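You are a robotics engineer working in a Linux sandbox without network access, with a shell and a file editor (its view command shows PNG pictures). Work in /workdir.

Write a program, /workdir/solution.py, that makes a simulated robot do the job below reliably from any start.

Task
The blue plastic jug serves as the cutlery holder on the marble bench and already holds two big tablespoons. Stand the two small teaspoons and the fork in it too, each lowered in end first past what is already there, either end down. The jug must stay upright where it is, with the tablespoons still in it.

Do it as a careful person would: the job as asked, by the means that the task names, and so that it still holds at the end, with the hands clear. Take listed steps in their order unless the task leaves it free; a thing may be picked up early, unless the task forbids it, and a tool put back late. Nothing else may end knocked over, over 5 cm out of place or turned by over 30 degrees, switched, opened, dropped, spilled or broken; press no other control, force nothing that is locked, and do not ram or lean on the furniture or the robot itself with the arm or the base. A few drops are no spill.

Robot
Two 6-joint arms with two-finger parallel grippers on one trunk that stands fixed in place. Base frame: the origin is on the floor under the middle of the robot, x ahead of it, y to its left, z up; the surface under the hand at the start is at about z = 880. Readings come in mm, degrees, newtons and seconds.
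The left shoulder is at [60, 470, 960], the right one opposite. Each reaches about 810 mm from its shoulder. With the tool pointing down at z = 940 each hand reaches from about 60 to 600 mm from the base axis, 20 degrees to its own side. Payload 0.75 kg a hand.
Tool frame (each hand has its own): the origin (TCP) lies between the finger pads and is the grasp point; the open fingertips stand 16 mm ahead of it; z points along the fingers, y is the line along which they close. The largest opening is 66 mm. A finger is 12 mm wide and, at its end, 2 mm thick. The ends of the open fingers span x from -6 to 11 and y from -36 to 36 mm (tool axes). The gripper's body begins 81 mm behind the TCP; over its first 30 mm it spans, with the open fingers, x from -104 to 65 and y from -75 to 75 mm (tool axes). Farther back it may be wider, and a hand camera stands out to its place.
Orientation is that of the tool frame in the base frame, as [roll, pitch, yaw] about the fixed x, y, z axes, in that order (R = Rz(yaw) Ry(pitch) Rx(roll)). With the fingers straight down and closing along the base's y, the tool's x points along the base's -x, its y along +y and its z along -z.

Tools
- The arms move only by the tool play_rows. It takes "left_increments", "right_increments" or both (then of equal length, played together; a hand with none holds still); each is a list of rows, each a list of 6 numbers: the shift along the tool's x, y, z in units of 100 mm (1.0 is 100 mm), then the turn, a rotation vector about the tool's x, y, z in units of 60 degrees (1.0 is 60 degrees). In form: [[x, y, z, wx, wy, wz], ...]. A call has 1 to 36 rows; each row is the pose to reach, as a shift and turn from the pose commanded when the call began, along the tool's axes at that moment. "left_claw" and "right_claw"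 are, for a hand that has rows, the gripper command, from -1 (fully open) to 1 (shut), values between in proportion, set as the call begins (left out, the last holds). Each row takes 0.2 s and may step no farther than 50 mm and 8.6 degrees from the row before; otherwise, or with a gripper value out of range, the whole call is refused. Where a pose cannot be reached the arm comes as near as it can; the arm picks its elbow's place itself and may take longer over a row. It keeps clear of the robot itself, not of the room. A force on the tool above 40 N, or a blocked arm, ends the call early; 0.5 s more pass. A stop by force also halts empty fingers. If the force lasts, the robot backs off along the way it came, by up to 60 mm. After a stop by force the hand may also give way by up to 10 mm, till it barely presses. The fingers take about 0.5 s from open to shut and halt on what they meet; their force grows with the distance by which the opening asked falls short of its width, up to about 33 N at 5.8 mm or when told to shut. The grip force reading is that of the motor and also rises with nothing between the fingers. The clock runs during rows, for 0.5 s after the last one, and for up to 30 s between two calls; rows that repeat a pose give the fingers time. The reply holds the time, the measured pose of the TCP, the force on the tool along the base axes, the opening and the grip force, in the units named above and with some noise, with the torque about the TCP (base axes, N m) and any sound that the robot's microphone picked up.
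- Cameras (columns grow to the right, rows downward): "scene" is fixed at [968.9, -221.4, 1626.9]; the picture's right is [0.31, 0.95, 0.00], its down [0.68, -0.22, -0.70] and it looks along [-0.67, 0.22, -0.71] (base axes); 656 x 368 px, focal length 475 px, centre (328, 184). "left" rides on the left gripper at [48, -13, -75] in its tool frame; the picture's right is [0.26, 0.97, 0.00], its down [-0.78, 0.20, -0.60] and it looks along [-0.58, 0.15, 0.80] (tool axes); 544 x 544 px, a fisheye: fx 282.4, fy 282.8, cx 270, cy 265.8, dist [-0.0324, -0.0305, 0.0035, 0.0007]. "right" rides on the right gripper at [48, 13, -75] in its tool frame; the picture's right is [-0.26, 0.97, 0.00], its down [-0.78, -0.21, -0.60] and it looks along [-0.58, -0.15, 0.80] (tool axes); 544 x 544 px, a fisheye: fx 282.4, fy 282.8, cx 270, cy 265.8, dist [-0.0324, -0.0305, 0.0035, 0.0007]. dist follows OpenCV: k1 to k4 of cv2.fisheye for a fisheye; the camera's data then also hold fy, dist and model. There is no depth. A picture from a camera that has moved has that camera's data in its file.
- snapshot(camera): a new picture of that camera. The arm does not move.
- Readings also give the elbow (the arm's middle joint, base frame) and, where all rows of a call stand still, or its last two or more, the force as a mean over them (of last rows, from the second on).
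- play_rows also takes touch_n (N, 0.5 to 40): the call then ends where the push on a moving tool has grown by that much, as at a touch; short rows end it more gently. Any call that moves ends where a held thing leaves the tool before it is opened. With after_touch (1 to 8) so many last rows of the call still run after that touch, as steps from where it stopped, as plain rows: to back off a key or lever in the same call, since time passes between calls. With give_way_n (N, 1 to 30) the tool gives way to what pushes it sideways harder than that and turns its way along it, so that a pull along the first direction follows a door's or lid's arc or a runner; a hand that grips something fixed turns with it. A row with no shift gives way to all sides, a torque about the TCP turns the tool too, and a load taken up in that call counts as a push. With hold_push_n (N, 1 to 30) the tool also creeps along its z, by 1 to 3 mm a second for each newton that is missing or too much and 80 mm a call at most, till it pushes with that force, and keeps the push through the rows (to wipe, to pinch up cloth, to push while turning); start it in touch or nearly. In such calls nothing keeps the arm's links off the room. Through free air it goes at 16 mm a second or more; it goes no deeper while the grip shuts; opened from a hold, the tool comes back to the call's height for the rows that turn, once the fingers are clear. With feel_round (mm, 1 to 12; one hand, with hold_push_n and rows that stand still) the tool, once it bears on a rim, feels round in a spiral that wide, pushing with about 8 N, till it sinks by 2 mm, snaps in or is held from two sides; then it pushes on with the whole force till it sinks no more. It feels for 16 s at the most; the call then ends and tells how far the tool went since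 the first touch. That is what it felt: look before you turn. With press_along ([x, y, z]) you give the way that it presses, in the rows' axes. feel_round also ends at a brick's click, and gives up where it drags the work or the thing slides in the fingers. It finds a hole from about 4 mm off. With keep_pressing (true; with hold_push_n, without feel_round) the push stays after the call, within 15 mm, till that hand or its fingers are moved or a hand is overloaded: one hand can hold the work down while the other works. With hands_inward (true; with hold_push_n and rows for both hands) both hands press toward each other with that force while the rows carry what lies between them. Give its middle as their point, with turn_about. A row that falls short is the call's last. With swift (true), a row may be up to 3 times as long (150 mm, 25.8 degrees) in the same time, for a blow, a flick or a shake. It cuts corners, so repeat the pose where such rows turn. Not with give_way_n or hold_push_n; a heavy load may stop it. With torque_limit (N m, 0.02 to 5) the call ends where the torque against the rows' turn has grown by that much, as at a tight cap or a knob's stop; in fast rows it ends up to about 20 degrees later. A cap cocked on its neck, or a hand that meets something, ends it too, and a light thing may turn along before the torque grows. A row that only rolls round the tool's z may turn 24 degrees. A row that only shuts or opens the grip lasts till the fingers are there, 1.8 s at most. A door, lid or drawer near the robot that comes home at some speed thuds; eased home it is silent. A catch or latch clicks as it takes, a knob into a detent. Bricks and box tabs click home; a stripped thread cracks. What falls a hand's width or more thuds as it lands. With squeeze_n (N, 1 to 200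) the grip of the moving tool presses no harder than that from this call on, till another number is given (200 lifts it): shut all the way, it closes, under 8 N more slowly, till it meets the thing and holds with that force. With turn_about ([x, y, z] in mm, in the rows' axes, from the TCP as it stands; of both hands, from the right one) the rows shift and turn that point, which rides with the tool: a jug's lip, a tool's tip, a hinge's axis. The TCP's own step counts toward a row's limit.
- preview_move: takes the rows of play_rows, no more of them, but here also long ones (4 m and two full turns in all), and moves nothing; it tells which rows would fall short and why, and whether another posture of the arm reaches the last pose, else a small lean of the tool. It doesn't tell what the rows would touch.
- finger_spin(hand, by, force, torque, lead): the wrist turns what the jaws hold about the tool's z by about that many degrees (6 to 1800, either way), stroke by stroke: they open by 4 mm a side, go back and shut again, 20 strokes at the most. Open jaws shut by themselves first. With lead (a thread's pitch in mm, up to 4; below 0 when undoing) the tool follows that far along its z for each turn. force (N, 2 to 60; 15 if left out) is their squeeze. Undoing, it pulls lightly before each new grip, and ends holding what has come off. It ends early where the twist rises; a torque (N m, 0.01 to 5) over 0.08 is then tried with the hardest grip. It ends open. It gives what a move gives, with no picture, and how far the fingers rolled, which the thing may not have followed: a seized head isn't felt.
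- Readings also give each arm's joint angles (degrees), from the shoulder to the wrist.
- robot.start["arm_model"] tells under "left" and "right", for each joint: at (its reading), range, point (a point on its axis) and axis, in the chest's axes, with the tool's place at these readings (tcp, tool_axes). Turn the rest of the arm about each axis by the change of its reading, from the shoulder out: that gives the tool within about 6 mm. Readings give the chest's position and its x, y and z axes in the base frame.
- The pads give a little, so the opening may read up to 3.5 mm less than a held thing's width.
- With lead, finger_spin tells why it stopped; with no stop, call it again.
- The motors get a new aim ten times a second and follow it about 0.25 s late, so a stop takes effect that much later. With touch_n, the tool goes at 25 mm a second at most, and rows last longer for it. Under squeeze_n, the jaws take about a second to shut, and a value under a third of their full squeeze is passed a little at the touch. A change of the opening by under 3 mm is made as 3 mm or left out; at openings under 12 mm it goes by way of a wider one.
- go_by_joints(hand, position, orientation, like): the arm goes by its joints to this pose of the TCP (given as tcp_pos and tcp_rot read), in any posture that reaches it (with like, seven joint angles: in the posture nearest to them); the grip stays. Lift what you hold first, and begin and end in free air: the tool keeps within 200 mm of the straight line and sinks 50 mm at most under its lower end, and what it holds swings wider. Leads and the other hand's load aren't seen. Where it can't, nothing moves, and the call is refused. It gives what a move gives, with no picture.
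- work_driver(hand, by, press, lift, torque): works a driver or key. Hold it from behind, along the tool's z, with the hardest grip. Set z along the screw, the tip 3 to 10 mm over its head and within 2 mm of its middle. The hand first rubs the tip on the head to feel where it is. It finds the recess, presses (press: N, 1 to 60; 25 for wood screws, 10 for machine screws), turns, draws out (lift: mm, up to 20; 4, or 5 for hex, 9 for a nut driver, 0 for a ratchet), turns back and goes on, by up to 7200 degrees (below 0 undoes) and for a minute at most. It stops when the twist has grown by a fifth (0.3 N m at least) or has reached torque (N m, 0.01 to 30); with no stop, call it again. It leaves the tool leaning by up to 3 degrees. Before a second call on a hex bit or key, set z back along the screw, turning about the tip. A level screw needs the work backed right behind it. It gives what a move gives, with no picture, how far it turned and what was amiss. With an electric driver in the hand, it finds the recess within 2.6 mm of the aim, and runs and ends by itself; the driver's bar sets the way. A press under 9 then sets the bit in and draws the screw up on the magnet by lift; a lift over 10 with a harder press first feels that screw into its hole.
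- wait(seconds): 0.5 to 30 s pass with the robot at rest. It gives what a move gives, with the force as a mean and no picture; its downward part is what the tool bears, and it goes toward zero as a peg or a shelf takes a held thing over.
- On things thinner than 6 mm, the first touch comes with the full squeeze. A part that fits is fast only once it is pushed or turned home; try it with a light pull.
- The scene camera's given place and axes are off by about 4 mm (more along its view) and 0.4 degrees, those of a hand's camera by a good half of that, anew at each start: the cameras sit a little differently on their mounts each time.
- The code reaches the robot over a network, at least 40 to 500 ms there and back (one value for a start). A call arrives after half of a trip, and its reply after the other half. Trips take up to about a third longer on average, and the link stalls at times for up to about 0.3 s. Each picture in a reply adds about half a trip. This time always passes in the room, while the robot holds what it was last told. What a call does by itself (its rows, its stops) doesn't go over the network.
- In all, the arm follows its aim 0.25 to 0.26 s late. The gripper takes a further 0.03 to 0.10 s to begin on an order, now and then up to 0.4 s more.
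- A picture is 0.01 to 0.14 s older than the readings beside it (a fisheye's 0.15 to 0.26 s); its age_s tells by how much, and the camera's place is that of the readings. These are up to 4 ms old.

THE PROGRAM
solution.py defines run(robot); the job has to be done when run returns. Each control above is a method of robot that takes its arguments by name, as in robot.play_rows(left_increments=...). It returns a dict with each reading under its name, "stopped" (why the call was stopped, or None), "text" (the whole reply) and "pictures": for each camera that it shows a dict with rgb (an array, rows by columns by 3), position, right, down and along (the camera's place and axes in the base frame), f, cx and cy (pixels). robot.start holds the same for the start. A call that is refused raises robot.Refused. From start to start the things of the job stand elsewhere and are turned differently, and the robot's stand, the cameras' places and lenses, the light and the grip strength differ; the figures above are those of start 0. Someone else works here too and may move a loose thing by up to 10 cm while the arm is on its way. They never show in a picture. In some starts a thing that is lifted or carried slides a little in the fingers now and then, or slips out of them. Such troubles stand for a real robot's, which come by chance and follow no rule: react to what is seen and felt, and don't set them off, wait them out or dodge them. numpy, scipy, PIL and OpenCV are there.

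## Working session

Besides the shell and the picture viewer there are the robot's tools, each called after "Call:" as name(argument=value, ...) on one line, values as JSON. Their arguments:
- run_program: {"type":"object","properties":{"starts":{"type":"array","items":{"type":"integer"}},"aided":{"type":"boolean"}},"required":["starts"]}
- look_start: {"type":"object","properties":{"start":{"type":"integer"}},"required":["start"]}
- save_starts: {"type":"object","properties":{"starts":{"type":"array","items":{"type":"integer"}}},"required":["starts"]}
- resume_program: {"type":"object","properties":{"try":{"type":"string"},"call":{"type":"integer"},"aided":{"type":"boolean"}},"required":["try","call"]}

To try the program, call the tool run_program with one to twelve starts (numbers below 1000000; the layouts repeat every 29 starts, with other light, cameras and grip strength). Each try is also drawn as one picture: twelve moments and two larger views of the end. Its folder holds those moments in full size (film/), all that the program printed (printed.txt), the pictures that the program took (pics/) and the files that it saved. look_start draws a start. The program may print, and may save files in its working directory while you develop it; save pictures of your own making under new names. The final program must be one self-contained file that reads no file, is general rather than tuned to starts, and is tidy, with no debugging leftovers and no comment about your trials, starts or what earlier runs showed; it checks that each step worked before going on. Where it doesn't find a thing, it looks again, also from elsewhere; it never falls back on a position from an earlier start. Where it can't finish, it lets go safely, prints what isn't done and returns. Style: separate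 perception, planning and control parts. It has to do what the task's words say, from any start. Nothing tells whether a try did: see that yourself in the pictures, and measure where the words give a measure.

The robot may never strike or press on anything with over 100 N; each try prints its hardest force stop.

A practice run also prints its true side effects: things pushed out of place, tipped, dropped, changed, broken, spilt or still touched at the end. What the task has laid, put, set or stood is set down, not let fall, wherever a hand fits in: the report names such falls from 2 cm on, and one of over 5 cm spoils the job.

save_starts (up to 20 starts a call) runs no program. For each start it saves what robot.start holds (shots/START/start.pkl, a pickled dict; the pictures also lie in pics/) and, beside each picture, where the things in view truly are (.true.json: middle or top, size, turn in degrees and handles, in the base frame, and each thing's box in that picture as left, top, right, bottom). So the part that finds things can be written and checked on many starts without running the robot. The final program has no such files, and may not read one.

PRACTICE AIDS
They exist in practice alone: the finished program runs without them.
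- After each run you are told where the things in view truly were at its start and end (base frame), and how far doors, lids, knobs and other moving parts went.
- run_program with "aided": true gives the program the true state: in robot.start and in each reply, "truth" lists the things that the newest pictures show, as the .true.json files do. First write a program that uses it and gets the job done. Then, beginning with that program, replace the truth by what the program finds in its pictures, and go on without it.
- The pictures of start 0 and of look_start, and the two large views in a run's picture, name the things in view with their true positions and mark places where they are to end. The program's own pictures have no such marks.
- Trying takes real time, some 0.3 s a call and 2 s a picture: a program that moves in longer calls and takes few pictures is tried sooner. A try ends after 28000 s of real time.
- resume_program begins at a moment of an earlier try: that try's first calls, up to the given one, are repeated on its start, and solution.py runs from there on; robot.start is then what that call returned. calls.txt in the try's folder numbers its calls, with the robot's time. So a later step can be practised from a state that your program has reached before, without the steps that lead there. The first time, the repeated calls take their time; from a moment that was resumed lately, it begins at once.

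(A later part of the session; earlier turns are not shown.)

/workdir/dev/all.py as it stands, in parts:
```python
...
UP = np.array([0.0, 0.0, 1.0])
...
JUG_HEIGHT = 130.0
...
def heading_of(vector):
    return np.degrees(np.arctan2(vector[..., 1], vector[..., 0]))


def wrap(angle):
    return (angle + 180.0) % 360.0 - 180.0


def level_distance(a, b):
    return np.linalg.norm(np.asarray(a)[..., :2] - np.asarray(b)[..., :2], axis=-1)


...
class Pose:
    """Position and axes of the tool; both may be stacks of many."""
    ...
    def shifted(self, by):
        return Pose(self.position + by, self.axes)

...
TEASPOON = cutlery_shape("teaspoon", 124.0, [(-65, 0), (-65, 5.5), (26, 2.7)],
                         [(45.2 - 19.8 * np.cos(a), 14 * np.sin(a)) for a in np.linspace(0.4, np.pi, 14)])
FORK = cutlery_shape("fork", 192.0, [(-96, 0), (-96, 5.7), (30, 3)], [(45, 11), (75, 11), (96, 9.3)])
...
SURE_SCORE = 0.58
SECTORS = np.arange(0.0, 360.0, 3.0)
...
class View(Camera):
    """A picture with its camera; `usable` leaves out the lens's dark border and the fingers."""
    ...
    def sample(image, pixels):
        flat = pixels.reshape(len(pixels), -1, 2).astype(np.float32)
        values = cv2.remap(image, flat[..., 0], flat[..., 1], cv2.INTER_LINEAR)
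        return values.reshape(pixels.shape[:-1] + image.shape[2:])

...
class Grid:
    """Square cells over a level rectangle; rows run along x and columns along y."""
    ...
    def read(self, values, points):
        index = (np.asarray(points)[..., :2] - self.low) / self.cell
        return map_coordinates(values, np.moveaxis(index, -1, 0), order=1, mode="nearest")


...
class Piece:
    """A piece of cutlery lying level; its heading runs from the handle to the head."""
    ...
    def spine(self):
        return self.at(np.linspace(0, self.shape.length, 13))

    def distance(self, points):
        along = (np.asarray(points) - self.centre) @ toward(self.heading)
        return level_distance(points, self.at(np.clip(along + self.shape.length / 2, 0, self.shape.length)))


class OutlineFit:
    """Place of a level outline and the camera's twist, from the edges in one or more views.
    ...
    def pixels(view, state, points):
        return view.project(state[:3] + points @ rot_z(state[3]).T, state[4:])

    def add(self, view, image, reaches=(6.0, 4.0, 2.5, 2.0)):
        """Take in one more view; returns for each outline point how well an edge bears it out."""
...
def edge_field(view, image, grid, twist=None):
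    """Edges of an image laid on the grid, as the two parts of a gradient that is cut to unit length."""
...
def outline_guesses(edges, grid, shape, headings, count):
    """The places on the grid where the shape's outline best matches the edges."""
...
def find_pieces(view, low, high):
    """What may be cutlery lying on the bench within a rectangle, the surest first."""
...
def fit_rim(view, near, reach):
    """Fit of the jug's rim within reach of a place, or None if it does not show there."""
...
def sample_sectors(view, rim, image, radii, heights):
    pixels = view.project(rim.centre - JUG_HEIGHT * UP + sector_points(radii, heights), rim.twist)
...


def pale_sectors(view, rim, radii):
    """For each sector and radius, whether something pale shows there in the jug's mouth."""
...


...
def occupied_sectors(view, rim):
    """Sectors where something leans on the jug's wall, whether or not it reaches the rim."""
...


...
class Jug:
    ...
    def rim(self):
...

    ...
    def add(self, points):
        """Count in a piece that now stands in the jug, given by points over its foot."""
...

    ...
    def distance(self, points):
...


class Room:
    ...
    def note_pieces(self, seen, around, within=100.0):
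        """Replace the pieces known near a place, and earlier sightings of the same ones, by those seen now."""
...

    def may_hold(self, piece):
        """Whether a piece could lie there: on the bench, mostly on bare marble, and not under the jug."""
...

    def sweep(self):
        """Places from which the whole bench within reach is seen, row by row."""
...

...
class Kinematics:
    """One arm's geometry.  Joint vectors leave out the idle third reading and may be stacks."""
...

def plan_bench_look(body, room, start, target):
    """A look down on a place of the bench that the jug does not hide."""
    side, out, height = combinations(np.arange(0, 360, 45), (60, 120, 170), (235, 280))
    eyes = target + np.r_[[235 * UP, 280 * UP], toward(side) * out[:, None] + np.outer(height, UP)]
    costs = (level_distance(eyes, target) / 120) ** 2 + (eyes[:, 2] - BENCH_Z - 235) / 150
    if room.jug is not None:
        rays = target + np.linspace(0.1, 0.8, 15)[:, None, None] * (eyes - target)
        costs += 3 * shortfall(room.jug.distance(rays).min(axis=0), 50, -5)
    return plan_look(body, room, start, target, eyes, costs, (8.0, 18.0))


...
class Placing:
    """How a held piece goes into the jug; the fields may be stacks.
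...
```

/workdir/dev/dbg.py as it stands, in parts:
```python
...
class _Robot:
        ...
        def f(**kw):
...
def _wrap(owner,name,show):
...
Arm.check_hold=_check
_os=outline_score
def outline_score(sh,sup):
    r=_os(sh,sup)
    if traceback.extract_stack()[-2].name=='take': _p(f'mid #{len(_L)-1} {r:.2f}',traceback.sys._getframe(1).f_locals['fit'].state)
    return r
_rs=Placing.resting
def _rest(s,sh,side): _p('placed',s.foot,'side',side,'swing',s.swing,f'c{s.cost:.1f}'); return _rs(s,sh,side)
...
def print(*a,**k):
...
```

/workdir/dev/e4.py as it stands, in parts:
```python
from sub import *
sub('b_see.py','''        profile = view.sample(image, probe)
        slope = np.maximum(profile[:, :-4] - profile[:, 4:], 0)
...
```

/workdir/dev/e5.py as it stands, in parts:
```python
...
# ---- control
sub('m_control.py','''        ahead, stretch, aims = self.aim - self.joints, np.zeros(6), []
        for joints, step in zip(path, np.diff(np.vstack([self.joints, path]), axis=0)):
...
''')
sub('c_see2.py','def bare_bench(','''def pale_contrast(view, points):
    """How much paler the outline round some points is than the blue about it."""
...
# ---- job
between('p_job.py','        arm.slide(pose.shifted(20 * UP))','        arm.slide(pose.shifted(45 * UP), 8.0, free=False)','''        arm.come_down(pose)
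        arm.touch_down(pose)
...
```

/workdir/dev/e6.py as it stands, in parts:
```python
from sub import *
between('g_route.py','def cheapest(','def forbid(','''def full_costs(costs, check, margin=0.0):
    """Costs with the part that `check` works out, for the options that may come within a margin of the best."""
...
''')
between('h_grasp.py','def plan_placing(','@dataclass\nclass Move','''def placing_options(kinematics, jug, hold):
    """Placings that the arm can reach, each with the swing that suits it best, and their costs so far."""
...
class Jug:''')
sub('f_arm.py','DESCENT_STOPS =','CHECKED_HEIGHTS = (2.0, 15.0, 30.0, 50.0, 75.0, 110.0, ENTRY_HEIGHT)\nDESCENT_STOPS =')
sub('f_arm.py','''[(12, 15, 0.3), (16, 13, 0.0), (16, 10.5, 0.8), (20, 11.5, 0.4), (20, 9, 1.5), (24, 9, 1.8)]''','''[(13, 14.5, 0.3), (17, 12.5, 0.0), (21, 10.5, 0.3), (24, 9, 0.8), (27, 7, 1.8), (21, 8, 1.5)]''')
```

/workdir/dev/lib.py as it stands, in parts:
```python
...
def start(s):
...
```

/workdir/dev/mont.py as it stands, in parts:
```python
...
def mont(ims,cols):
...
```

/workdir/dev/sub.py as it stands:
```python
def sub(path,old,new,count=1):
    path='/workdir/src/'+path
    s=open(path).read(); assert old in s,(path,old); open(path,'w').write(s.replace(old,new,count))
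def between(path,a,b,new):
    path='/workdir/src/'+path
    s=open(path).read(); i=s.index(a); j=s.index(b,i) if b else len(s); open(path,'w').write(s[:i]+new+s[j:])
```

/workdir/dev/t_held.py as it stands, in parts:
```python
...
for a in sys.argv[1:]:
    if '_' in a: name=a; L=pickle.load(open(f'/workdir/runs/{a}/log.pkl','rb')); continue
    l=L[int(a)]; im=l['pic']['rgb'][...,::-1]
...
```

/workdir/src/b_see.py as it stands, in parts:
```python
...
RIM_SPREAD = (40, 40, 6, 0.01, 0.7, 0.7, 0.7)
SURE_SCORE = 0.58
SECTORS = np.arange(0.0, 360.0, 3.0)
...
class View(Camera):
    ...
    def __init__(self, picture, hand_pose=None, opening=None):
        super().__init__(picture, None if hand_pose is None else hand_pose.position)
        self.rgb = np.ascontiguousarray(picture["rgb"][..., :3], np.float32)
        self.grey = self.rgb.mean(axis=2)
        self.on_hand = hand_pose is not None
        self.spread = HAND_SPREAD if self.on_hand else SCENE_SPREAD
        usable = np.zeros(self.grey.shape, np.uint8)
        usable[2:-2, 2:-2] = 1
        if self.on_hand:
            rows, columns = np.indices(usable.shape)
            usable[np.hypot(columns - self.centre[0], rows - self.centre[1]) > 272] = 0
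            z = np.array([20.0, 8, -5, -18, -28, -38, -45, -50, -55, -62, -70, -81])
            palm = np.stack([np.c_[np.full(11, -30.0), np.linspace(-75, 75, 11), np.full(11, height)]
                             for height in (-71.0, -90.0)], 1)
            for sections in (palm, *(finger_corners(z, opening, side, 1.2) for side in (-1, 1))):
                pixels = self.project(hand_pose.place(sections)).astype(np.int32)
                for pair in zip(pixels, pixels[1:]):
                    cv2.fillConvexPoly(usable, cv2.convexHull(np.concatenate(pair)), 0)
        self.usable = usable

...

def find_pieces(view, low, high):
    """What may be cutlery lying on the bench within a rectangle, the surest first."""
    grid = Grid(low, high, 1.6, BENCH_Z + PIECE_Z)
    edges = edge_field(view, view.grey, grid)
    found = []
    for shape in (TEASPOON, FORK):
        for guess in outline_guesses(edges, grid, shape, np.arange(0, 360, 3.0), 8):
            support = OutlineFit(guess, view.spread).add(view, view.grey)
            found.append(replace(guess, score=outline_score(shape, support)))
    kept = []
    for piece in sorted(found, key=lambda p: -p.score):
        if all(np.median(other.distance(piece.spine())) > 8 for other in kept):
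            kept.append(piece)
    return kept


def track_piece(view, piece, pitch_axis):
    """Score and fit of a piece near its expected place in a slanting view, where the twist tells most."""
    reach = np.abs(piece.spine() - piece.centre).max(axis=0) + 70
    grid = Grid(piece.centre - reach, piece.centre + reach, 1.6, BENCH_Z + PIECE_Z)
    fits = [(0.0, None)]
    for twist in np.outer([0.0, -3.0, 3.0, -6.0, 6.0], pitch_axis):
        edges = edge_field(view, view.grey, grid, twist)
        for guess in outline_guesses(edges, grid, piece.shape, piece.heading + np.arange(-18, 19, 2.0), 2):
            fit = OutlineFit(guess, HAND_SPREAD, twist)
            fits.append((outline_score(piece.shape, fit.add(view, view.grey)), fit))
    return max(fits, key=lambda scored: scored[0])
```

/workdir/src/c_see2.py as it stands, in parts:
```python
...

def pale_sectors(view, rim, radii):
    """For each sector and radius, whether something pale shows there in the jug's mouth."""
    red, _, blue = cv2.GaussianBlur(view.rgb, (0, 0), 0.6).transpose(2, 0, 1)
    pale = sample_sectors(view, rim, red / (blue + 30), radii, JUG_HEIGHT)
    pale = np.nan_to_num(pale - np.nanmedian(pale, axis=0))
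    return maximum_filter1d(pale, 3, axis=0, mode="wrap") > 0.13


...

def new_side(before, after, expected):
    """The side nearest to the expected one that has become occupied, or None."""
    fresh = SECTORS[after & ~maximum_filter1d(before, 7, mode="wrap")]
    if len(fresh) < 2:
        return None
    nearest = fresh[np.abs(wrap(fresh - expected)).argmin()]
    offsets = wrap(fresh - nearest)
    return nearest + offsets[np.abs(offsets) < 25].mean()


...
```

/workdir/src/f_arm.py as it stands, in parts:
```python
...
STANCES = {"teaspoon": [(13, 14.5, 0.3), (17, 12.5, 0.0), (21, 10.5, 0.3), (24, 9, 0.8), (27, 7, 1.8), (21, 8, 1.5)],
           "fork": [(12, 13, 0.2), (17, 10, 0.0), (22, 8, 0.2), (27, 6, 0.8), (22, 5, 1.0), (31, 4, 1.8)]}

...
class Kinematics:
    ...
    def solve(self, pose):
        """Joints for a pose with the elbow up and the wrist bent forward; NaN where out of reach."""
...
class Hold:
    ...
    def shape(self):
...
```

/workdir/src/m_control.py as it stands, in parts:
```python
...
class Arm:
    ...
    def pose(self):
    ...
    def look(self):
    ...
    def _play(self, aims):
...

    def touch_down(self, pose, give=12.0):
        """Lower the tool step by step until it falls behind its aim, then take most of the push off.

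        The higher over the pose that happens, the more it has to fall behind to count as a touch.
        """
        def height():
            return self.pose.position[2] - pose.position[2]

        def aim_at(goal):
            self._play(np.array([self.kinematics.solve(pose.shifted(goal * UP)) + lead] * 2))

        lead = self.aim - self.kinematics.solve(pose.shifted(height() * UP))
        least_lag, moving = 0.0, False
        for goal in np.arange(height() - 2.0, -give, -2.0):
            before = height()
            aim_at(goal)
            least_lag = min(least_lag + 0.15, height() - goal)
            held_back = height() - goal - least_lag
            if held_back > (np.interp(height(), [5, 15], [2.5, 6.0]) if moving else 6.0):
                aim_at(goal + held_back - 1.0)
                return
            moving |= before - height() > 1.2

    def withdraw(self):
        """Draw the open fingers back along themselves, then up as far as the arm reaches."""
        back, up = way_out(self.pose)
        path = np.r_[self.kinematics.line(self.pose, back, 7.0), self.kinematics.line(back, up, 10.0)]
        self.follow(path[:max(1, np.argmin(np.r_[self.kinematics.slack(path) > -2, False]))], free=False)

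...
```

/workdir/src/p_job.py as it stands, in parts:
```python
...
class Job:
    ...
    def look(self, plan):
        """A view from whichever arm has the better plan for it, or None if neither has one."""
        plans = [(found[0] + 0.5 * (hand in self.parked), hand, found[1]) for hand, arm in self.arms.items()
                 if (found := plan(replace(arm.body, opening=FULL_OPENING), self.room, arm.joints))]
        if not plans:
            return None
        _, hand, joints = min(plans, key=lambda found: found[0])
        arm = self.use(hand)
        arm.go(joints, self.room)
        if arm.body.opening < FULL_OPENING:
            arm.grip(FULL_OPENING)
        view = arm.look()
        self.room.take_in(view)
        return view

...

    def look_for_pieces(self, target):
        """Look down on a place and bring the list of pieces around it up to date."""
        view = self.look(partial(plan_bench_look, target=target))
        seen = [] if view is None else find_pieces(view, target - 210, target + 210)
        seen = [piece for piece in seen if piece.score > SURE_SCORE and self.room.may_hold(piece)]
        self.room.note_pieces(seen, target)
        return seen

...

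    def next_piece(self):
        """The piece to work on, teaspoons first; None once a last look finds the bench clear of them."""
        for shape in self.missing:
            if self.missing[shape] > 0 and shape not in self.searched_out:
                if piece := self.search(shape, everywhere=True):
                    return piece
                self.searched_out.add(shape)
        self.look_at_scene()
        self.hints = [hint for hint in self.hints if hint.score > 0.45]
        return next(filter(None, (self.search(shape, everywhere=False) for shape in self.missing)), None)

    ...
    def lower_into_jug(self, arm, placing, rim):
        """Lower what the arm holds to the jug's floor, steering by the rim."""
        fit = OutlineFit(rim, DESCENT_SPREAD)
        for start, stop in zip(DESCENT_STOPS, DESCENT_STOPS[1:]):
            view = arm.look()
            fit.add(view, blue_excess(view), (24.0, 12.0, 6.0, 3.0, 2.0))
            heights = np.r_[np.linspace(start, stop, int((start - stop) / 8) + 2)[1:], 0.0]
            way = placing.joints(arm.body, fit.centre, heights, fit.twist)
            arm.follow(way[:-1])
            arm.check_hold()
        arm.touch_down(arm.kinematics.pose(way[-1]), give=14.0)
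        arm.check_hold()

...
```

```bash
cd /workdir/dev; cat > t_force.py <<'EOF'
import pickle,sys,glob,numpy as np
R=[dict(r,run=f[14:-10]) for a in sys.argv[1:] for f in glob.glob(f'/workdir/runs/{a}_*/steps.pkl') for r in pickle.load(open(f,'rb'))]
e=np.array([r['q'][2] for r in R]); F=np.array([np.linalg.norm(r['F']) for r in R])
for lo in range(20,150,10):
    m=(e>=lo)&(e<lo+10)
    if m.any(): print(lo,m.sum(),np.percentile(F[m],[50,95,100]).round())
for i in np.argsort(-F)[:8]: print(R[i]['run'],R[i]['t'],R[i]['who'][-3:],R[i]['q'],R[i]['F'])
EOF
python3 t_force.py 018; cat > t_occ3.py <<'EOF'
from lib import *
L=pickle.load(open('/workdir/runs/018_start3/log.pkl','rb'))
for i in(1,18):
    l=L[i]; v=View(l['pic'],Pose(*l['pose']),l['width']); rim=fit_rim(v,np.array([359,115,1010.]),40)
    print(v.position-rim.centre,SECTORS[occupied_sectors(v,rim)]); print(pale_sectors(v,rim,np.arange(30.,56,2))[72:82].astype(int))
print(Kinematics(start(0)[0],'left').crook)
EOF
python3 t_occ3.py; grep "in jug" ../runs/018_start3/trace.txt | sed -n 3,5p
```

```text
20 9 [32. 32. 32.]
30 48 [28. 36. 36.]
40 221 [28. 35. 37.]
50 139 [24. 31. 34.]
60 80 [12. 26. 28.]
70 96 [ 9. 23. 24.]
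80 159 [ 7. 19. 21.]
90 246 [ 8. 16. 20.]
100 155 [ 7. 15. 18.]
110 67 [ 7. 15. 20.]
120 79 [ 7. 13. 16.]
130 42 [ 7. 13. 17.]
140 1 [6. 6. 6.]
018_start7 442.3 ['stand_in_jug', 'lower_into_jug', 'follow'] [ 55.9  43.   40.8  13.3  57.4 153.3] [20.3, 30.5, 7.0]
018_start3 453.6 ['stand_in_jug', 'lower_into_jug', 'follow'] [ 57.2  42.4  45.1  31.3  53.  137. ] [20.1, 30.7, 5.2]
018_start7 443.4 ['_touch', 'touch_down', 'aim_at'] [ 55.9  42.9  41.4  13.3  57.  153.3] [21.1, 29.6, 6.2]
018_start7 449.4 ['_touch', 'touch_down', 'aim_at'] [ 55.9  42.6  44.3  13.8  54.4 152.4] [20.6, 29.9, 5.6]
018_start7 448.4 ['_touch', 'touch_down', 'aim_at'] [ 55.9  42.7  43.7  13.7  54.9 152.7] [20.0, 30.0, 6.2]
018_start6 248.0 ['_touch', 'touch_down', 'aim_at'] [ 49.7  45.6  37.8  37.7  66.5 126.6] [23.3, 27.0, 6.5]
018_start7 445.4 ['_touch', 'touch_down', 'aim_at'] [ 55.9  42.8  42.2  13.5  56.1 153. ] [20.7, 28.6, 7.6]
018_start7 446.4 ['_touch', 'touch_down', 'aim_at'] [ 55.9  42.8  42.7  13.5  55.7 152.9] [19.7, 29.1, 6.4]
[-13.8  -3.3 172. ] [  0.   3.   6.   9.  12.  15.  18.  21.  24.  27. 135. 138. 141. 144. 147. 150. 153. 156. 159. 162. 165. 168. 171. 174. 177. 180. 183. 186. 189. 192. 195. 198. 201. 204. 207. 210. 213. 216. 219. 222. 225. 228. 231.
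 234.]
[[0 0 0 0 0 0 0 0 0 1 1 1 1]
 [0 0 0 0 0 0 0 0 0 1 1 1 1]
 [0 0 0 0 0 0 0 0 0 1 1 1 1]
 [0 0 0 0 0 0 0 0 0 1 1 1 1]
 [0 0 0 0 0 0 0 0 0 1 1 1 1]
 [0 0 0 0 0 0 0 0 0 0 1 1 1]
 [0 0 0 0 0 0 0 0 0 0 1 1 1]
 [0 0 0 0 0 0 0 0 0 0 0 1 1]
 [0 0 0 0 0 0 0 0 0 0 0 0 1]
 [0 0 0 0 0 0 0 0 0 0 0 0 1]]
[-16.2   8.3 184.2] [  0.   3.   6.   9.  12.  15.  18.  21.  24.  27. 141. 144. 147. 150. 153. 156. 159. 162. 165. 168. 171. 174. 177. 180. 183. 186. 189. 192. 195. 198. 201. 204. 207. 210. 213. 216. 219. 222. 225. 228. 231. 234. 237.]
[[1 1 1 1 1 1 1 1 1 0 1 1 1]
 [1 1 1 1 1 1 1 1 1 1 1 1 1]
 [1 1 1 1 1 1 1 1 1 1 1 0 1]
 [1 1 1 1 1 1 1 1 1 1 1 0 1]
 [1 1 1 1 1 1 1 1 1 1 1 0 1]
 [1 1 1 1 1 1 1 1 1 1 1 0 1]
 [0 1 1 1 1 1 1 1 1 1 0 0 1]
 [0 0 0 0 0 1 1 1 1 0 0 0 1]
 [0 0 0 0 0 0 0 0 0 0 0 0 1]
 [0 0 0 0 0 0 0 0 0 0 0 0 0]]
11.22998360747703
[  159]    in jug teaspoon r33 side235 z945 [883.0, 1007.0] tilt78
[  159]    in jug tablespoon r30 side28 z964 [884.0, 1045.0] tilt117
[  159]    in jug tablespoon r41 side8 z971 [880.0, 1061.0] tilt95
```

```bash
cd /workdir/dev; grep -ho "passed its limit.\{0,300\}" ../runs/016_start*/printed.txt ../runs/016_start*/calls.txt | head -2; cat > t_occ4.py <<'EOF'
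from lib import *
def strength(view,rim):
    red,_,blue=cv2.GaussianBlur(view.rgb,(0,0),0.6).transpose(2,0,1)
    pale=np.nan_to_num(sample_sectors(view,rim,red/(blue+30),np.linspace(38,49,7),np.linspace(88,118,7)))
    ridge=pale-np.maximum(np.roll(pale,5,0),np.roll(pale,-5,0))*W-(1-W)*np.minimum(np.roll(pale,5,0),np.roll(pale,-5,0))
    return np.median(maximum_filter1d(ridge,3,axis=0,mode='wrap'),axis=1)
D=[]
for a in sys.argv[1:]:
  for f in sorted(glob.glob(f'/workdir/runs/{a}_*/log.pkl')):
    L=pickle.load(open(f,'rb')); J=[x['top'] for k in L for x in k['truth'] or [] if x['name']=='jug']
    tr=open(f.replace('log.pkl','trace.txt')).read()
    import re
    for i in map(int,re.findall(r'fit_rim #(\d+) \(',tr)):
        l=L[i]
        if l['tag']!='look' or not J: continue
        v=View(l['pic'],Pose(*l['pose']),l['width']); rim=fit_rim(v,np.r_[J[0][:2],1010.],40)
        if not rim: continue
        T=[(t['name'][:2],heading_of(np.array(t['centre'])-J[0]),t['centre'][2]) for t in l['truth'] if t['name'] in('teaspoon','fork','tablespoon') and t['centre'][2]>900]
        D.append((f[14:-8],i,v,rim,T))
for W in(0.,.5):
    tp=[];fp=[]
    for r,i,v,rim,T in D:
        s=strength(v,rim); free=np.ones(120,bool)
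        for n,a,z in T:
            m=np.abs(wrap(SECTORS-a))<(18 if z>939 else 180); free&=~(np.abs(wrap(SECTORS-a))<(28 if z>939 else 181))
            if n!='ta' and z>939: tp.append((s[m].max(),r,i))
        if free.any(): fp.append((s[free].max(),r,i))
    print(W,len(tp),[f'{a:.2f} {b[4:]}#{c}' for a,b,c in sorted(tp)[:6]],'\n  fp',[f'{a:.2f} {b[4:]}#{c}' for a,b,c in sorted(fp)[::-1][:6]])
EOF
python3 t_occ4.py 017 018
```

```text
passed its limit at 43 N 
passed its limit at 42 N (t
0.0 78 ['0.06 start10#63', '0.19 start4#31', '0.20 start4#31', '0.20 start3#65', '0.23 start4#18', '0.24 start9#38'] 
  fp ['0.39 start3#65', '0.29 start10#18', '0.21 start10#63', '0.18 start6#38', '0.18 start2#49', '0.18 start6#1']
0.5 78 ['0.01 start10#63', '0.04 start10#76', '0.16 start4#31', '0.18 start3#65', '0.19 start4#31', '0.22 start4#18'] 
  fp ['0.35 start3#65', '0.16 start2#49', '0.15 start10#18', '0.14 start6#38', '0.11 start1#31', '0.11 start10#63']
```

```bash
cd /workdir/dev; cat > e7.py <<'EOF'
from sub import *
between('c_see2.py','def pale_sectors(','def new_side(','''def paleness(view):
    red, _, blue = cv2.GaussianBlur(view.rgb, (0, 0), 0.6).transpose(2, 0, 1)
    return red / (blue + 30)


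def stem_sectors(view, rim):
    """Sectors where something pale runs from inside the jug across its rim."""
    pale = sample_sectors(view, rim, paleness(view), np.arange(44.0, 57.0, 2.0), JUG_HEIGHT)
    pale = np.nan_to_num(pale - np.nanmedian(pale, axis=0))
    return (maximum_filter1d(pale, 3, axis=0, mode="wrap") > 0.13).all(axis=1)


def occupied_sectors(view, rim):
    """Sectors where a pale handle leans toward the jug's wall, whether or not it reaches the rim."""
    pale = np.nan_to_num(sample_sectors(view, rim, paleness(view), np.linspace(38, 49, 7), np.linspace(88, 118, 7)))
    ridge = pale - (np.roll(pale, 5, axis=0) + np.roll(pale, -5, axis=0)) / 2
    return np.median(maximum_filter1d(ridge, 3, axis=0, mode="wrap"), axis=1) > 0.13


''')
between('m_control.py','    def touch_down(','    def withdraw(','''    def touch_down(self, pose, give=14.0):
        """Lower the tool step by step until something holds it back, then take most of the push off.

        The joints stick and slip, so only a lag beyond those that the tool has lately made up counts.
        """
        def height():
            return self.pose.position[2] - pose.position[2]

        def aim_at(goal):
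            self._play(np.array([self.kinematics.solve(pose.shifted(goal * UP)) + lead] * 2))

        lead = self.aim - self.kinematics.solve(pose.shifted(height() * UP))
        lag, free_lag = 0.0, 4.5
        for goal in np.arange(height() - 2.0, -give, -2.0):
            aim_at(goal)
            earlier, lag = lag, height() - goal
            if lag < earlier + 0.8:
                free_lag = max(free_lag - 1.2, earlier, lag)
            elif lag > free_lag + 3.3:
                aim_at(goal + lag - free_lag - 1.0)
                return

''')
sub('p_job.py','arm.touch_down(arm.kinematics.pose(way[-1]), give=14.0)','arm.touch_down(arm.kinematics.pose(way[-1]), give=18.0)')
between('p_job.py','    def look_for_pieces(','    def next_piece(','''    def look_for(self, shape, target, slants=(0.0, 170.0)):
        """Look for a shape round a place, from above and then from the side, where the glare falls elsewhere."""
        for slant in slants:
            view = self.look(partial(plan_bench_look, target=target, slant=slant))
            seen = [] if view is None else find_pieces(view, target - 210, target + 210)
            seen = [piece for piece in seen if piece.score > SURE_SCORE and self.room.may_hold(piece)]
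            self.room.note_pieces(seen, target)
            if seen := [piece for piece in seen if piece.shape is shape]:
                return min(seen, key=lambda piece: level_distance(piece.centre, target))
        return None

    def search(self, shape, everywhere):
        """A piece of this shape, just seen from close by; None if there is none."""
        known = [piece.centre for piece in self.room.pieces if piece.shape is shape]
        hinted = [hint.centre for hint in self.hints if hint.shape is shape and hint.score > 0.35][:3]
        places = known + hinted + (self.room.sweep() if everywhere else [])
        for index, target in enumerate(places):
            if any(level_distance(target, earlier) < 40 for earlier in places[:index]):
                continue
            piece = self.look_for(shape, target) if index < len(known + hinted) else self.look_for(shape, target, [0])
            if piece and level_distance(piece.centre, target) > 110:
                piece = self.look_for(shape, piece.centre)
            if piece:
                return piece
        return None

''')
sub('g_route.py','''def plan_bench_look(body, room, start, target):
    """A look down on a place of the bench that the jug does not hide."""''','''def plan_bench_look(body, room, start, target, slant=0.0):
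    """A look down on a place of the bench, from about `slant` to one side, that the jug does not hide."""''')
sub('g_route.py','(level_distance(eyes, target) / 120) ** 2 + (eyes','((level_distance(eyes, target) - slant) / 120) ** 2 + (eyes')
sub('f_arm.py','(22, 5, 1.0), (31, 4, 1.8)]','(22, 6, 1.2)]')
sub('f_arm.py','(27, 6, 0.8)','(26, 7, 0.5)')
EOF
python3 e7.py; cat > t_score.py <<'EOF'
from lib import *
import re
D=[]
for a in sys.argv[1:]:
  for f in sorted(glob.glob(f'/workdir/runs/{a}_*/log.pkl')):
    L=pickle.load(open(f,'rb')); tr=open(f.replace('log.pkl','trace.txt')).read()
    for i in map(int,re.findall(r'find_pieces #(\d+)',tr)):
        l=L[i]
        if l['cam']=='scene': continue
        v=View(l['pic'],Pose(*l['pose']),l['width'])
        T=[t for t in l['truth'] if t['name'] in('teaspoon','fork') and t['centre'][2]<890]
        c=np.r_[v.position[:2],880]; g=Grid(c-230,c+230,1.6,884.); E=edge_field(v,v.grey,g)
        G=[x for sh in(TEASPOON,FORK) for x in outline_guesses(E,g,sh,np.arange(0,360,3.),8)]
        D.append((f[14:-8],i,{k:l[k] for k in('pic','pose','width')},[(x.shape.name,x.centre,x.heading) for x in G],T))
pickle.dump(D,open('score.pkl','wb')); print(len(D))
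EOF
time python3 t_score.py 017 018
```

```text
157Traceback (most recent call last):
  File "/workdir/dev/e7.py", line 73, in <module>
    sub('g_route.py','''def plan_bench_look(body, room, start, target):
    ~~~^^^^^^^^^^^^^^^^^^^^^^^^^^^^^^^^^^^^^^^^^^^^^^^^^^^^^^^^^^^^^^^^
        """A look down on a place of the bench that the jug does not hide."""''','''def plan_bench_look(body, room, start, target, slant=0.0):
        ^^^^^^^^^^^^^^^^^^^^^^^^^^^^^^^^^^^^^^^^^^^^^^^^^^^^^^^^^^^^^^^^^^^^^^^^^^^^^^^^^^^^^^^^^^^^^^^^^^^^^^^^^^^^^^^^^^^^^^^^^^^^^^^^^^^^^^
        """A look down on a place of the bench, from about `slant` to one side, that the jug does not hide."""''')
        ^^^^^^^^^^^^^^^^^^^^^^^^^^^^^^^^^^^^^^^^^^^^^^^^^^^^^^^^^^^^^^^^^^^^^^^^^^^^^^^^^^^^^^^^^^^^^^^^^^^^^^^^^^
  File "/workdir/dev/sub.py", line 3, in sub
    s=open(path).read(); assert old in s,(path,old); open(path,'w').write(s.replace(old,new,count))
                                ^^^^^^^^
AssertionError: ('/workdir/src/g_route.py', 'def plan_bench_look(body, room, start, target):\n    """A look down on a place of the bench that the jug does not hide."""')

real	4m39.764s
user	4m39.170s
sys	0m0.350s
```

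```bash
cd /workdir/dev; grep -n "def plan_bench_look\|def cheapest\|def full_costs" ../src/*; python3 - <<'EOF'
from sub import *
f='h_grasp.py'
import subprocess
f=subprocess.getoutput('grep -l "def plan_bench_look" ../src/*').split('/')[-1]
sub(f,'''def plan_bench_look(body, room, start, target):
    """A look down on a place of the bench that the jug does not hide."""''','''def plan_bench_look(body, room, start, target, slant=0.0):
    """A look down on a place of the bench, from about `slant` to one side, that the jug does not hide."""''')
sub(f,'(level_distance(eyes, target) / 120) ** 2 + (eyes','((level_distance(eyes, target) - slant) / 120) ** 2 + (eyes')
sub('f_arm.py','(22, 5, 1.0), (31, 4, 1.8)]','(22, 6, 1.2)]')
sub('f_arm.py','(27, 6, 0.8)','(26, 7, 0.5)')
EOF
cat > t_score2.py <<'EOF'
from lib import *
D=pickle.load(open('score.pkl','rb')); out=[]
for r,i,l,G,T in D:
    v=View(l['pic'],Pose(*l['pose']),l['width'])
    for n,c,h in G:
        sh=TEASPOON if n=='teaspoon' else FORK; p=Piece(sh,c,h)
        kind='F'
        for t in T:
            q=Piece(TEASPOON if t['name']=='teaspoon' else FORK,np.array(t['centre']),t['yaw']+90)
            if np.median(q.distance(p.spine()))<30: kind='T' if t['name']==n and level_distance(c,q.centre)<35 and abs(wrap(h-q.heading))<12 else 'O' if kind!='T' else kind
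        fit=OutlineFit(p,v.spread); sup=fit.add(v,v.grey)
        if np.nanmean(np.r_[sup,0])<.2: continue
        outer=v.sample(cv2.GaussianBlur(v.grey,(0,0),1.),fit.pixels(v,fit.state,sh.points+2.5*sh.normals)[:,None])[:,0]
        inner=v.sample(v.grey,fit.pixels(v,fit.state,sh.points-1.5*sh.normals)[:,None])[:,0]
        out.append(dict(r=r,i=i,n=n,c=c,h=h,kind=kind,sup=sup,outer=outer,inner=inner,top=np.percentile(v.grey,99.8),off=level_distance(c,v.position)))
pickle.dump(out,open('score2.pkl','wb'))
EOF
time python3 t_score2.py
```

```text
../src/g_route.py:55:def full_costs(costs, check, margin=0.0):
../src/g_route.py:68:def cheapest(costs, check):
../src/h_grasp.py:3:def plan_bench_look(body, room, start, target):
real	1m12.646s
user	1m12.120s
sys	0m0.476s
```

```bash
cd /workdir/dev; cat > t_score3.py <<'EOF'
from lib import *
O=pickle.load(open('score2.pkl','rb'))
from t_plan import start
edge={}
def ev(name,fn):
    T={};F=[];Ot=[]
    for o in O:
        sh=TEASPOON if o['n']=='teaspoon' else FORK; s=fn(o,sh)
        if o['kind']=='T':
            if o['off']<190: k=(o['r'],o['i'],o['n'],round(o['c'][0]/60),round(o['c'][1]/60)); T[k]=max(T.get(k,0),s)
        elif o['kind']=='F': F.append((s,o['r'][4:],o['i'],o['n'][0],o['c'][:2].round().tolist(),o['h']))
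    t=np.array(list(T.values())); F.sort(reverse=True)
    print(name,len(t),'true pct 2,5,10,25,50',(100*np.percentile(t,[2,5,10,25,50])).round(),'false top',(100*np.array([f[0] for f in F])[[0,1,2,5,10,20,50]]).round())
    return T,F
ev('base',lambda o,sh:outline_score(sh,o['sup']))
def glare(o,sh,k=.96,v=.3):
    sup=np.where((o['outer']>k*o['top'])&~(o['sup']>v),v,o['sup']); return outline_score(sh,sup)
for k in(.97,.94):
    for v in(.3,.5): T,F=ev(f'glare{k},{v}',lambda o,sh:glare(o,sh,k,v))
def bright(o,sh,k=.94,v=.5):
    sup=np.where((o['outer']>k*o['top'])&~(o['sup']>v)&(sh.parts>1),v,o['sup'])
    return outline_score(sh,sup)
T,F=ev('head only',bright)
print(F[:12]); print(sorted((round(v,2),k[0][4:],k[1],k[2]) for k,v in T.items())[:14])
EOF
python3 t_score3.py
```

```text
base 109 true pct 2,5,10,25,50 [40. 44. 51. 59. 70.] false top [57. 55. 54. 52. 50. 48. 45.]
glare0.97,0.3 109 true pct 2,5,10,25,50 [48. 50. 53. 60. 70.] false top [57. 55. 54. 52. 50. 48. 45.]
glare0.97,0.5 109 true pct 2,5,10,25,50 [51. 52. 56. 62. 72.] false top [57. 55. 54. 52. 50. 49. 46.]
glare0.94,0.3 109 true pct 2,5,10,25,50 [51. 52. 54. 60. 70.] false top [57. 55. 54. 52. 50. 48. 45.]
glare0.94,0.5 109 true pct 2,5,10,25,50 [53. 55. 59. 62. 72.] false top [57. 55. 54. 52. 51. 49. 47.]
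head only 109 true pct 2,5,10,25,50 [51. 53. 54. 60. 71.] false top [57. 55. 54. 52. 50. 48. 45.]
[(np.float64(0.5660547932638209), 'start1', 32, 'f', [236.0, 95.0], 276.0), (np.float64(0.5453997289065886), 'start10', 29, 'f', [243.0, 278.0], 87.0), (np.float64(0.5434878557056356), 'start10', 51, 'f', [244.0, 272.0], 87.0), (np.float64(0.529262456912068), 'start10', 50, 'f', [233.0, 369.0], 87.0), (np.float64(0.5265777082026398), 'start10', 31, 'f', [239.0, 369.0], 87.0), (np.float64(0.5170578262021867), 'start7', 48, 'f', [749.0, -114.0], 276.0), (np.float64(0.5131859380025059), 'start10', 39, 'f', [244.0, 290.0], 87.0), (np.float64(0.5131420683789415), 'start10', 41, 'f', [238.0, 371.0], 87.0), (np.float64(0.5122661279864108), 'start3', 25, 'f', [644.0, 432.0], 84.0), (np.float64(0.5074834213328888), 'start10', 39, 'f', [242.0, 271.0], 87.0), (np.float64(0.5011436210355912), 'start7', 48, 'f', [748.0, -86.0], 93.0), (np.float64(0.4959161366048048), 'start8', 49, 't', [251.0, 383.0], 267.0)]
[(np.float64(0.42), 'start4', 43, 'fork'), (np.float64(0.44), 'start10', 39, 'teaspoon'), (np.float64(0.5), 'start4', 41, 'fork'), (np.float64(0.51), 'start10', 37, 'teaspoon'), (np.float64(0.51), 'start7', 48, 'fork'), (np.float64(0.53), 'start10', 27, 'teaspoon'), (np.float64(0.53), 'start10', 29, 'teaspoon'), (np.float64(0.53), 'start7', 50, 'fork'), (np.float64(0.53), 'start8', 34, 'teaspoon'), (np.float64(0.54), 'start7', 50, 'fork'), (np.float64(0.54), 'start8', 24, 'teaspoon'), (np.float64(0.54), 'start9', 6, 'teaspoon'), (np.float64(0.55), 'start10', 48, 'teaspoon'), (np.float64(0.55), 'start3', 6, 'teaspoon')]
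```

```bash
cd /workdir/dev; cat >> t_score3.py <<'EOF'
print('----')
sc=lambda o:glare(o,TEASPOON if o['n']=='teaspoon' else FORK,.94,.5)
for kind in 'TF':
    X=[o for o in O if o['kind']==kind and sc(o)>.42 and (kind=='F' or o['off']<230)]
    for name,f in(('outer p15',lambda o:np.percentile(o['outer'],15)/o['top']),('inner p25',lambda o:np.percentile(o['inner'],25)/o['top']),('nan',lambda o:np.isnan(o['sup']).mean())):
        print(kind,len(X),name,(100*np.percentile([f(o) for o in X],[0,2,10,25,50,75,90,100])).round())
def full(o,sh):
    return glare(o,sh,.94,.5)*min(1,np.percentile(o['outer'],15)/o['top']/.5)*min(1,np.percentile(o['inner'],25)/o['top']/.8)
T,F=ev('full',full); print([(round(float(f[0]),2),*f[1:]) for f in F[:8]])
EOF
python3 t_score3.py | sed -n '/----/,$p'
```

```text
----
T 115 outer p15 [ 0. 14. 45. 52. 64. 74. 79. 85.]
T 115 inner p25 [  0.  28.  89.  93.  96.  99. 100. 100.]
T 115 nan [ 0.  0.  0.  0.  0.  3. 15. 51.]
F 174 outer p15 [ 0.  0.  3.  5. 15. 29. 40. 63.]
F 174 inner p25 [ 0.  0. 30. 48. 64. 78. 85. 90.]
F 174 nan [ 0.  0.  0.  0.  3. 24. 37. 57.]
full 109 true pct 2,5,10,25,50 [35. 53. 57. 62. 71.] false top [43. 42. 41. 40. 39. 37. 32.]
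[(0.43, 'start9', 19, 't', [648.0, 444.0], 96.0), (0.42, 'start7', 52, 't', [531.0, 565.0], 48.0), (0.41, 'start10', 31, 't', [482.0, 566.0], 45.0), (0.41, 'start10', 23, 't', [629.0, 377.0], 84.0), (0.4, 'start10', 40, 'f', [389.0, 645.0], 18.0), (0.4, 'start10', 39, 't', [629.0, 370.0], 84.0), (0.4, 'start10', 46, 't', [629.0, 377.0], 84.0), (0.4, 'start8', 23, 't', [465.0, 571.0], 48.0)]
```

```bash
cd /workdir/dev; cat > e8.py <<'EOF'
from sub import *
between('b_see.py','def outline_score(','def find_pieces(','''def fit_piece(fit, view, *reaches):
    """Take a view into a piece's fit and tell how well it is borne out.

    The piece must be bright and on marble, and all of its parts must show; points that are hidden or
    lost in glare count for a little.
    """
    shape, support = fit.shape, fit.add(view, view.grey, *reaches)
    shown = np.isfinite(support)
    if shown.sum() < 10:
        return 0.0
    points = shape.points + np.multiply.outer([-1.5, 2.5], shape.normals)
    inside, outside = view.sample(view.grey, fit.pixels(view, fit.state, points)) / view.white
    support = np.where(shown, np.maximum(support, 0.4 * (outside > 0.94)), 0.3)
    by_part = [support[shape.parts == part].mean() for part in np.unique(shape.parts)]
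    brightness = np.percentile(inside[shown], 30) / 0.8, np.percentile(outside[shown], 30) / 0.5
    return (0.6 * support.mean() + 0.4 * min(by_part)) * np.prod(np.minimum(brightness, 1.0))


''')
sub('b_see.py','''            support = OutlineFit(guess, view.spread).add(view, view.grey)
            found.append(replace(guess, score=outline_score(shape, support)))
''','''            found.append(replace(guess, score=fit_piece(OutlineFit(guess, view.spread), view)))
''')
sub('b_see.py','outline_score(piece.shape, fit.add(view, view.grey))','fit_piece(fit, view)')
sub('b_see.py','''        self.on_hand = hand_pose''','''        self.white = np.percentile(self.grey, 99.8)
        self.on_hand = hand_pose''')
sub('b_see.py','SURE_SCORE = 0.58','SURE_SCORE = 0.5')
sub('p_job.py','''        view = arm.look()
        if outline_score(piece.shape, fit.add(view, view.grey, (14.0, 8.0, 4.0, 2.5, 2.0))) < 0.25:''','''        if fit_piece(fit, arm.look(), (14.0, 8.0, 4.0, 2.5, 2.0)) < 0.25:''')
s=open('dbg.py').read()
a=s.index('_os=outline_score'); b=s.index('_rs=Placing.resting')
s=s[:a]+'''_wrap(None,'fit_piece',lambda r,fit,v,*a:f'mid #{len(_L)-1} {r:.2f} {fit.state}' if a else None)
'''+s[b:]
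open('dbg.py','w').write(s)
EOF
python3 e8.py; cat t_find.py | head -30; cat > t_track.py <<'EOF'
from lib import *
import re
out=[]
for a in sys.argv[1:]:
  for f in sorted(glob.glob(f'/workdir/runs/{a}*/log.pkl')):
    L=pickle.load(open(f,'rb')); tr=open(f.replace('log.pkl','trace.txt')).read()
    for i,old in re.findall(r'track_piece #(\d+) (\S+)',tr):
        i=int(i); l=L[i]; P=Pose(*l['pose']); v=View(l['pic'],P,l['width'])
        if float(old)>.62: continue
        T=[t for t in l['truth'] if t['name'] in('teaspoon','fork') and t['centre'][2]<890]
        t=min(T,key=lambda t:level_distance(t['centre'],P.position+60*P.axes[:,2])); p=Piece(TEASPOON if t['name']=='teaspoon' else FORK,np.array(t['centre'])+[8,-6,0],t['yaw']+92)
        s,fit=track_piece(v,p,P.axes[:,1]); o=f'{f[18:-8]} #{i} {old}->{s:.2f} {fit.centre-t["centre"]}'
        if L[i+1]['tag']=='take':
            l=L[i+1]; s=fit_piece(fit,View(l['pic'],Pose(*l['pose']),l['width']),(14.,8.,4.,2.5,2.)); o+=f' mid {s:.2f} {fit.centre-t["centre"]} {fit.twist}'
        print(o)
EOF
python3 t_track.py 018
```

```text
from lib import *
def ev(s,v,T,tag,res):
    lo,hi=((200,-450),(650,560)) if not v.on_hand else (np.maximum(v.position[:2]-[300,300],(180,-600)),np.minimum(v.position[:2]+[300,300],(700,640)))
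    P=find_pieces(v,lo,hi); used=set()
    for t in T:
        if t['name'] in('teaspoon','fork'):
            sh=TEASPOON if t['name']=='teaspoon' else FORK
            tp=Piece(sh,np.array(t['centre']),t['yaw']+90); vis=v.shows(v.project(tp.spine())).mean()
            m=[i for i,p in enumerate(P) if p.shape is sh and level_distance(p.centre,t['centre'])<45 and abs(wrap(p.heading-t['yaw']-90))<20]
            if m: used.add(m[0])
            if vis>.95: res.append(('T',round(P[m[0]].score,2) if m else 0,s,tag,t['name'][0],round(np.linalg.norm(v.position-t['centre']))))
    for p in [p for i,p in enumerate(P) if i not in used][:1]: res.append(('F',round(p.score,2),s,tag,p.shape.name[0],p.centre[:2].round().tolist()))
def summary(res):
    T=sorted([r for r in res if r[0]=='T'],key=lambda r:r[1]); F=sorted([r for r in res if r[0]=='F'],key=lambda r:-r[1])
    print('true',len(T),np.percentile([r[1] for r in T],[5,10,25,50,75]).round(2).tolist(),'false',np.percentile([r[1] for r in F],[50,75,90,100]).round(2).tolist())
    f=lambda L:' '.join(str([float(r[1]),*r[2:]]).replace(' ','').replace("'",'') for r in L)
    print(f(T[:14])); print(f(F[:8]))
if __name__=='__main__':
  res=[]
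  if sys.argv[1]=='runs':
    for d in ('008_start0','008_start2','009_start15'):
        log=pickle.load(open(f'../runs/{d}/log.pkl','rb')); T=start(int(d.split('start')[1]))[1]
        for i,r in enumerate(log):
            if r['cam']!='scene': ev(d[4:],View(r['pic'],r['pose'],66),T,r['tag']+str(i),res)
  else:
    for s in range(int(sys.argv[2]),int(sys.argv[3])):
      st,T=start(s)
      for c in sys.argv[1].split(','): ev(s,start_view(st,c),T,c[0],res)
  summary(res)
start1 #20 0.55->0.56 [-2.   9.7  2.8] mid 0.45 [1.1 6.8 5.5] [ 1.5  1.  -4.2]
start1 #33 0.59->0.61 [10.7 11.2 -7.1] mid 0.56 [ 9.3  7.9 -3. ] [ 1.6 -1.6 -3.8]
start10 #20 0.24->0.50 [ 3.4 13.9  5.3]
start10 #24 0.36->0.55 [34.9 25.5 -4.2]
start10 #33 0.46->0.62 [ 4.  14.3  2.3] mid 0.43 [7.3 5.5 6.3] [-3.8  0.1 -2.7]
start10 #52 0.51->0.63 [ 3.  11.1  5.7] mid 0.51 [6.3 5.4 7.3] [-3.7 -0.9 -1. ]
start3 #7 0.57->0.65 [ 7.  -2.9 -4.3] mid 0.52 [-10.    1.2  -1.4] [ 1.3  0.3 -4.7]
start3 #26 0.54->0.62 [35.2  7.1 -7.2] mid 0.49 [31.7  5.9 -4. ] [-1.  -3.1  0.7]
start4 #7 0.47->0.61 [-10.1  -5.7   5.5] mid 0.59 [-9.4 -4.2  1.4] [ 0.4 -1.1  0.1]
start4 #33 0.44->0.61 [ 2.2 18.5 -4.1] mid 0.49 [-0.7 12.7 -4. ] [-3.3  3.6  0.9]
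start4 #38 0.36->0.58 [ 1.9 19.4  0.5]
start4 #50 0.48->0.64 [ 1.8 16.8 -3.2] mid 0.50 [-0.2 12.2 -4.7] [-2.2  3.7  0.6]
```

```bash
cd /workdir/dev; grep -A22 "track_piece #26" ../runs/018_start3/trace.txt | cut -c1-150 | grep -v "steps\|  rim"; grep -B3 "track_piece #26" ../runs/018_start3/trace.txt | cut -c1-150; cat > t_over.py <<'EOF'
from lib import *
ims=[]
for a in sys.argv[1:]:
    if '_' in a: L=pickle.load(open(f'/workdir/runs/{a}/log.pkl','rb')); name=a; continue
    l=L[int(a)]; P=Pose(*l['pose']); v=View(l['pic'],P,l['width'])
    T=[t for t in l['truth'] if t['name'] in('teaspoon','fork') and t['centre'][2]<890]
    t=min(T,key=lambda t:level_distance(t['centre'],P.position+60*P.axes[:,2])); p=Piece(TEASPOON if t['name']=='teaspoon' else FORK,np.array(t['centre']),t['yaw']+90)
    s,fit=track_piece(v,p,P.axes[:,1]); im=cv2.resize(l['pic']['rgb'][:300,122:422,::-1],None,fx=2,fy=2,interpolation=cv2.INTER_CUBIC)
    for st,c in((fit.state,(0,0,255)),(np.r_[p.centre,p.heading,0,0,0],(0,160,0))):
        for x in fit.pixels(v,st,p.shape.points): cv2.circle(im,tuple(((x-[122,0]+.5)*2).astype(int)),1,c,-1)
    cv2.putText(im,f'{name} {a} {s:.2f}',(5,18),0,.5,(0,255,255),1); ims.append(im)
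cv2.imwrite('m.png',mont(ims,2))
EOF
python3 t_over.py 018_start3 26 018_start10 24
```

```text
[  234] track_piece #26 0.54 [454.3 307.5 880.   16.1  -1.9  -0.4   0.1] 
[  236] mid #27 0.35 [460.  309.5 880.2  16.5  -1.6  -1.6   0.5]
[  248] touch_down err [ 0.7 -1.2  4.4] from [-0.2  0.  14.1]
[  250] grip left 0.0 -> 8.6 F22.6 at [413.8 296.  899.6] [0.4, 1.9, 5.8] q[ 44.   6. 126. -62.  43. 104.] 
[  252]    held #28 w 8.6 model [456.8 307.7 922.2] true-model [-19.8  -3.7   0.8] dyaw3 dtilt-1 [918.0, 927.0] jug []
[  259] fit_rim #29 (array([ 363.8,  114.9, 1004.8]), array([ 4.9, -1.8, -5.2]), array([1.2, 0. , 0. ])) 
[  262]    held #30 w 8.6 model [ 378.    82.  1084.3] true-model [ 0.  -3.  20.7] dyaw3 dtilt-0 [1043.0, 1167.0] jug []
[  262] find_pivot #31 2 
[  293] touch_down err [ -0.3   0.5 -11.8] from [-0.5  0.2 26. ]
[  293]    held #36 w 8.6 model [375.6  87.3 932.2] true-model [-0.6 -1.3 19.8] dyaw3 dtilt-3 [891.0, 1014.0] jug [359.0, 115.0]
[  295] grip left 22.0 -> 21.4 F0.1 at [369.6  93.1 979.9] [-0.6, 0.5, 3.4] q[ 46.   7. 104.  19.  36. 142.] 
[  295] placed [  8.2 -22.6   4. ] side 290.0 swing [0. 0. 0.] c3.5
[  295] set_sectors stems [9, 15, 21] handle [] 
[  302] fit_rim #37 (array([ 360.8,  116.4, 1008.6]), array([ 1.9, -0.3, -1.4]), array([-0.1, -0. ,  0. ])) 
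[  302]    in jug teaspoon r35 side301 z945 [884.0, 1006.0] tilt76
[  302]    in jug teaspoon r34 side232 z945 [883.0, 1007.0] tilt78
[  302]    in jug tablespoon r30 side28 z964 [884.0, 1045.0] tilt117
[  221] grip left 22.0 -> 21.4 F0.1 at [445.8 308.4 895.9] [8.4, -3.6, 9.7] q[18. 25. 88.  9. 79. 31.] 
[  226] find_pieces #25 t(441,310,15)0.68 f(644,431,84)0.51 f(273,358,-96)0.42 f(568,474,45)0.17 (2.1s)
[  226] plan_move left c3.8 from19 lean43.0 spin0.0 roll0.0  
[  234] track_piece #26 0.54 [454.3 307.5 880.   16.1  -1.9  -0.4   0.1] 
```

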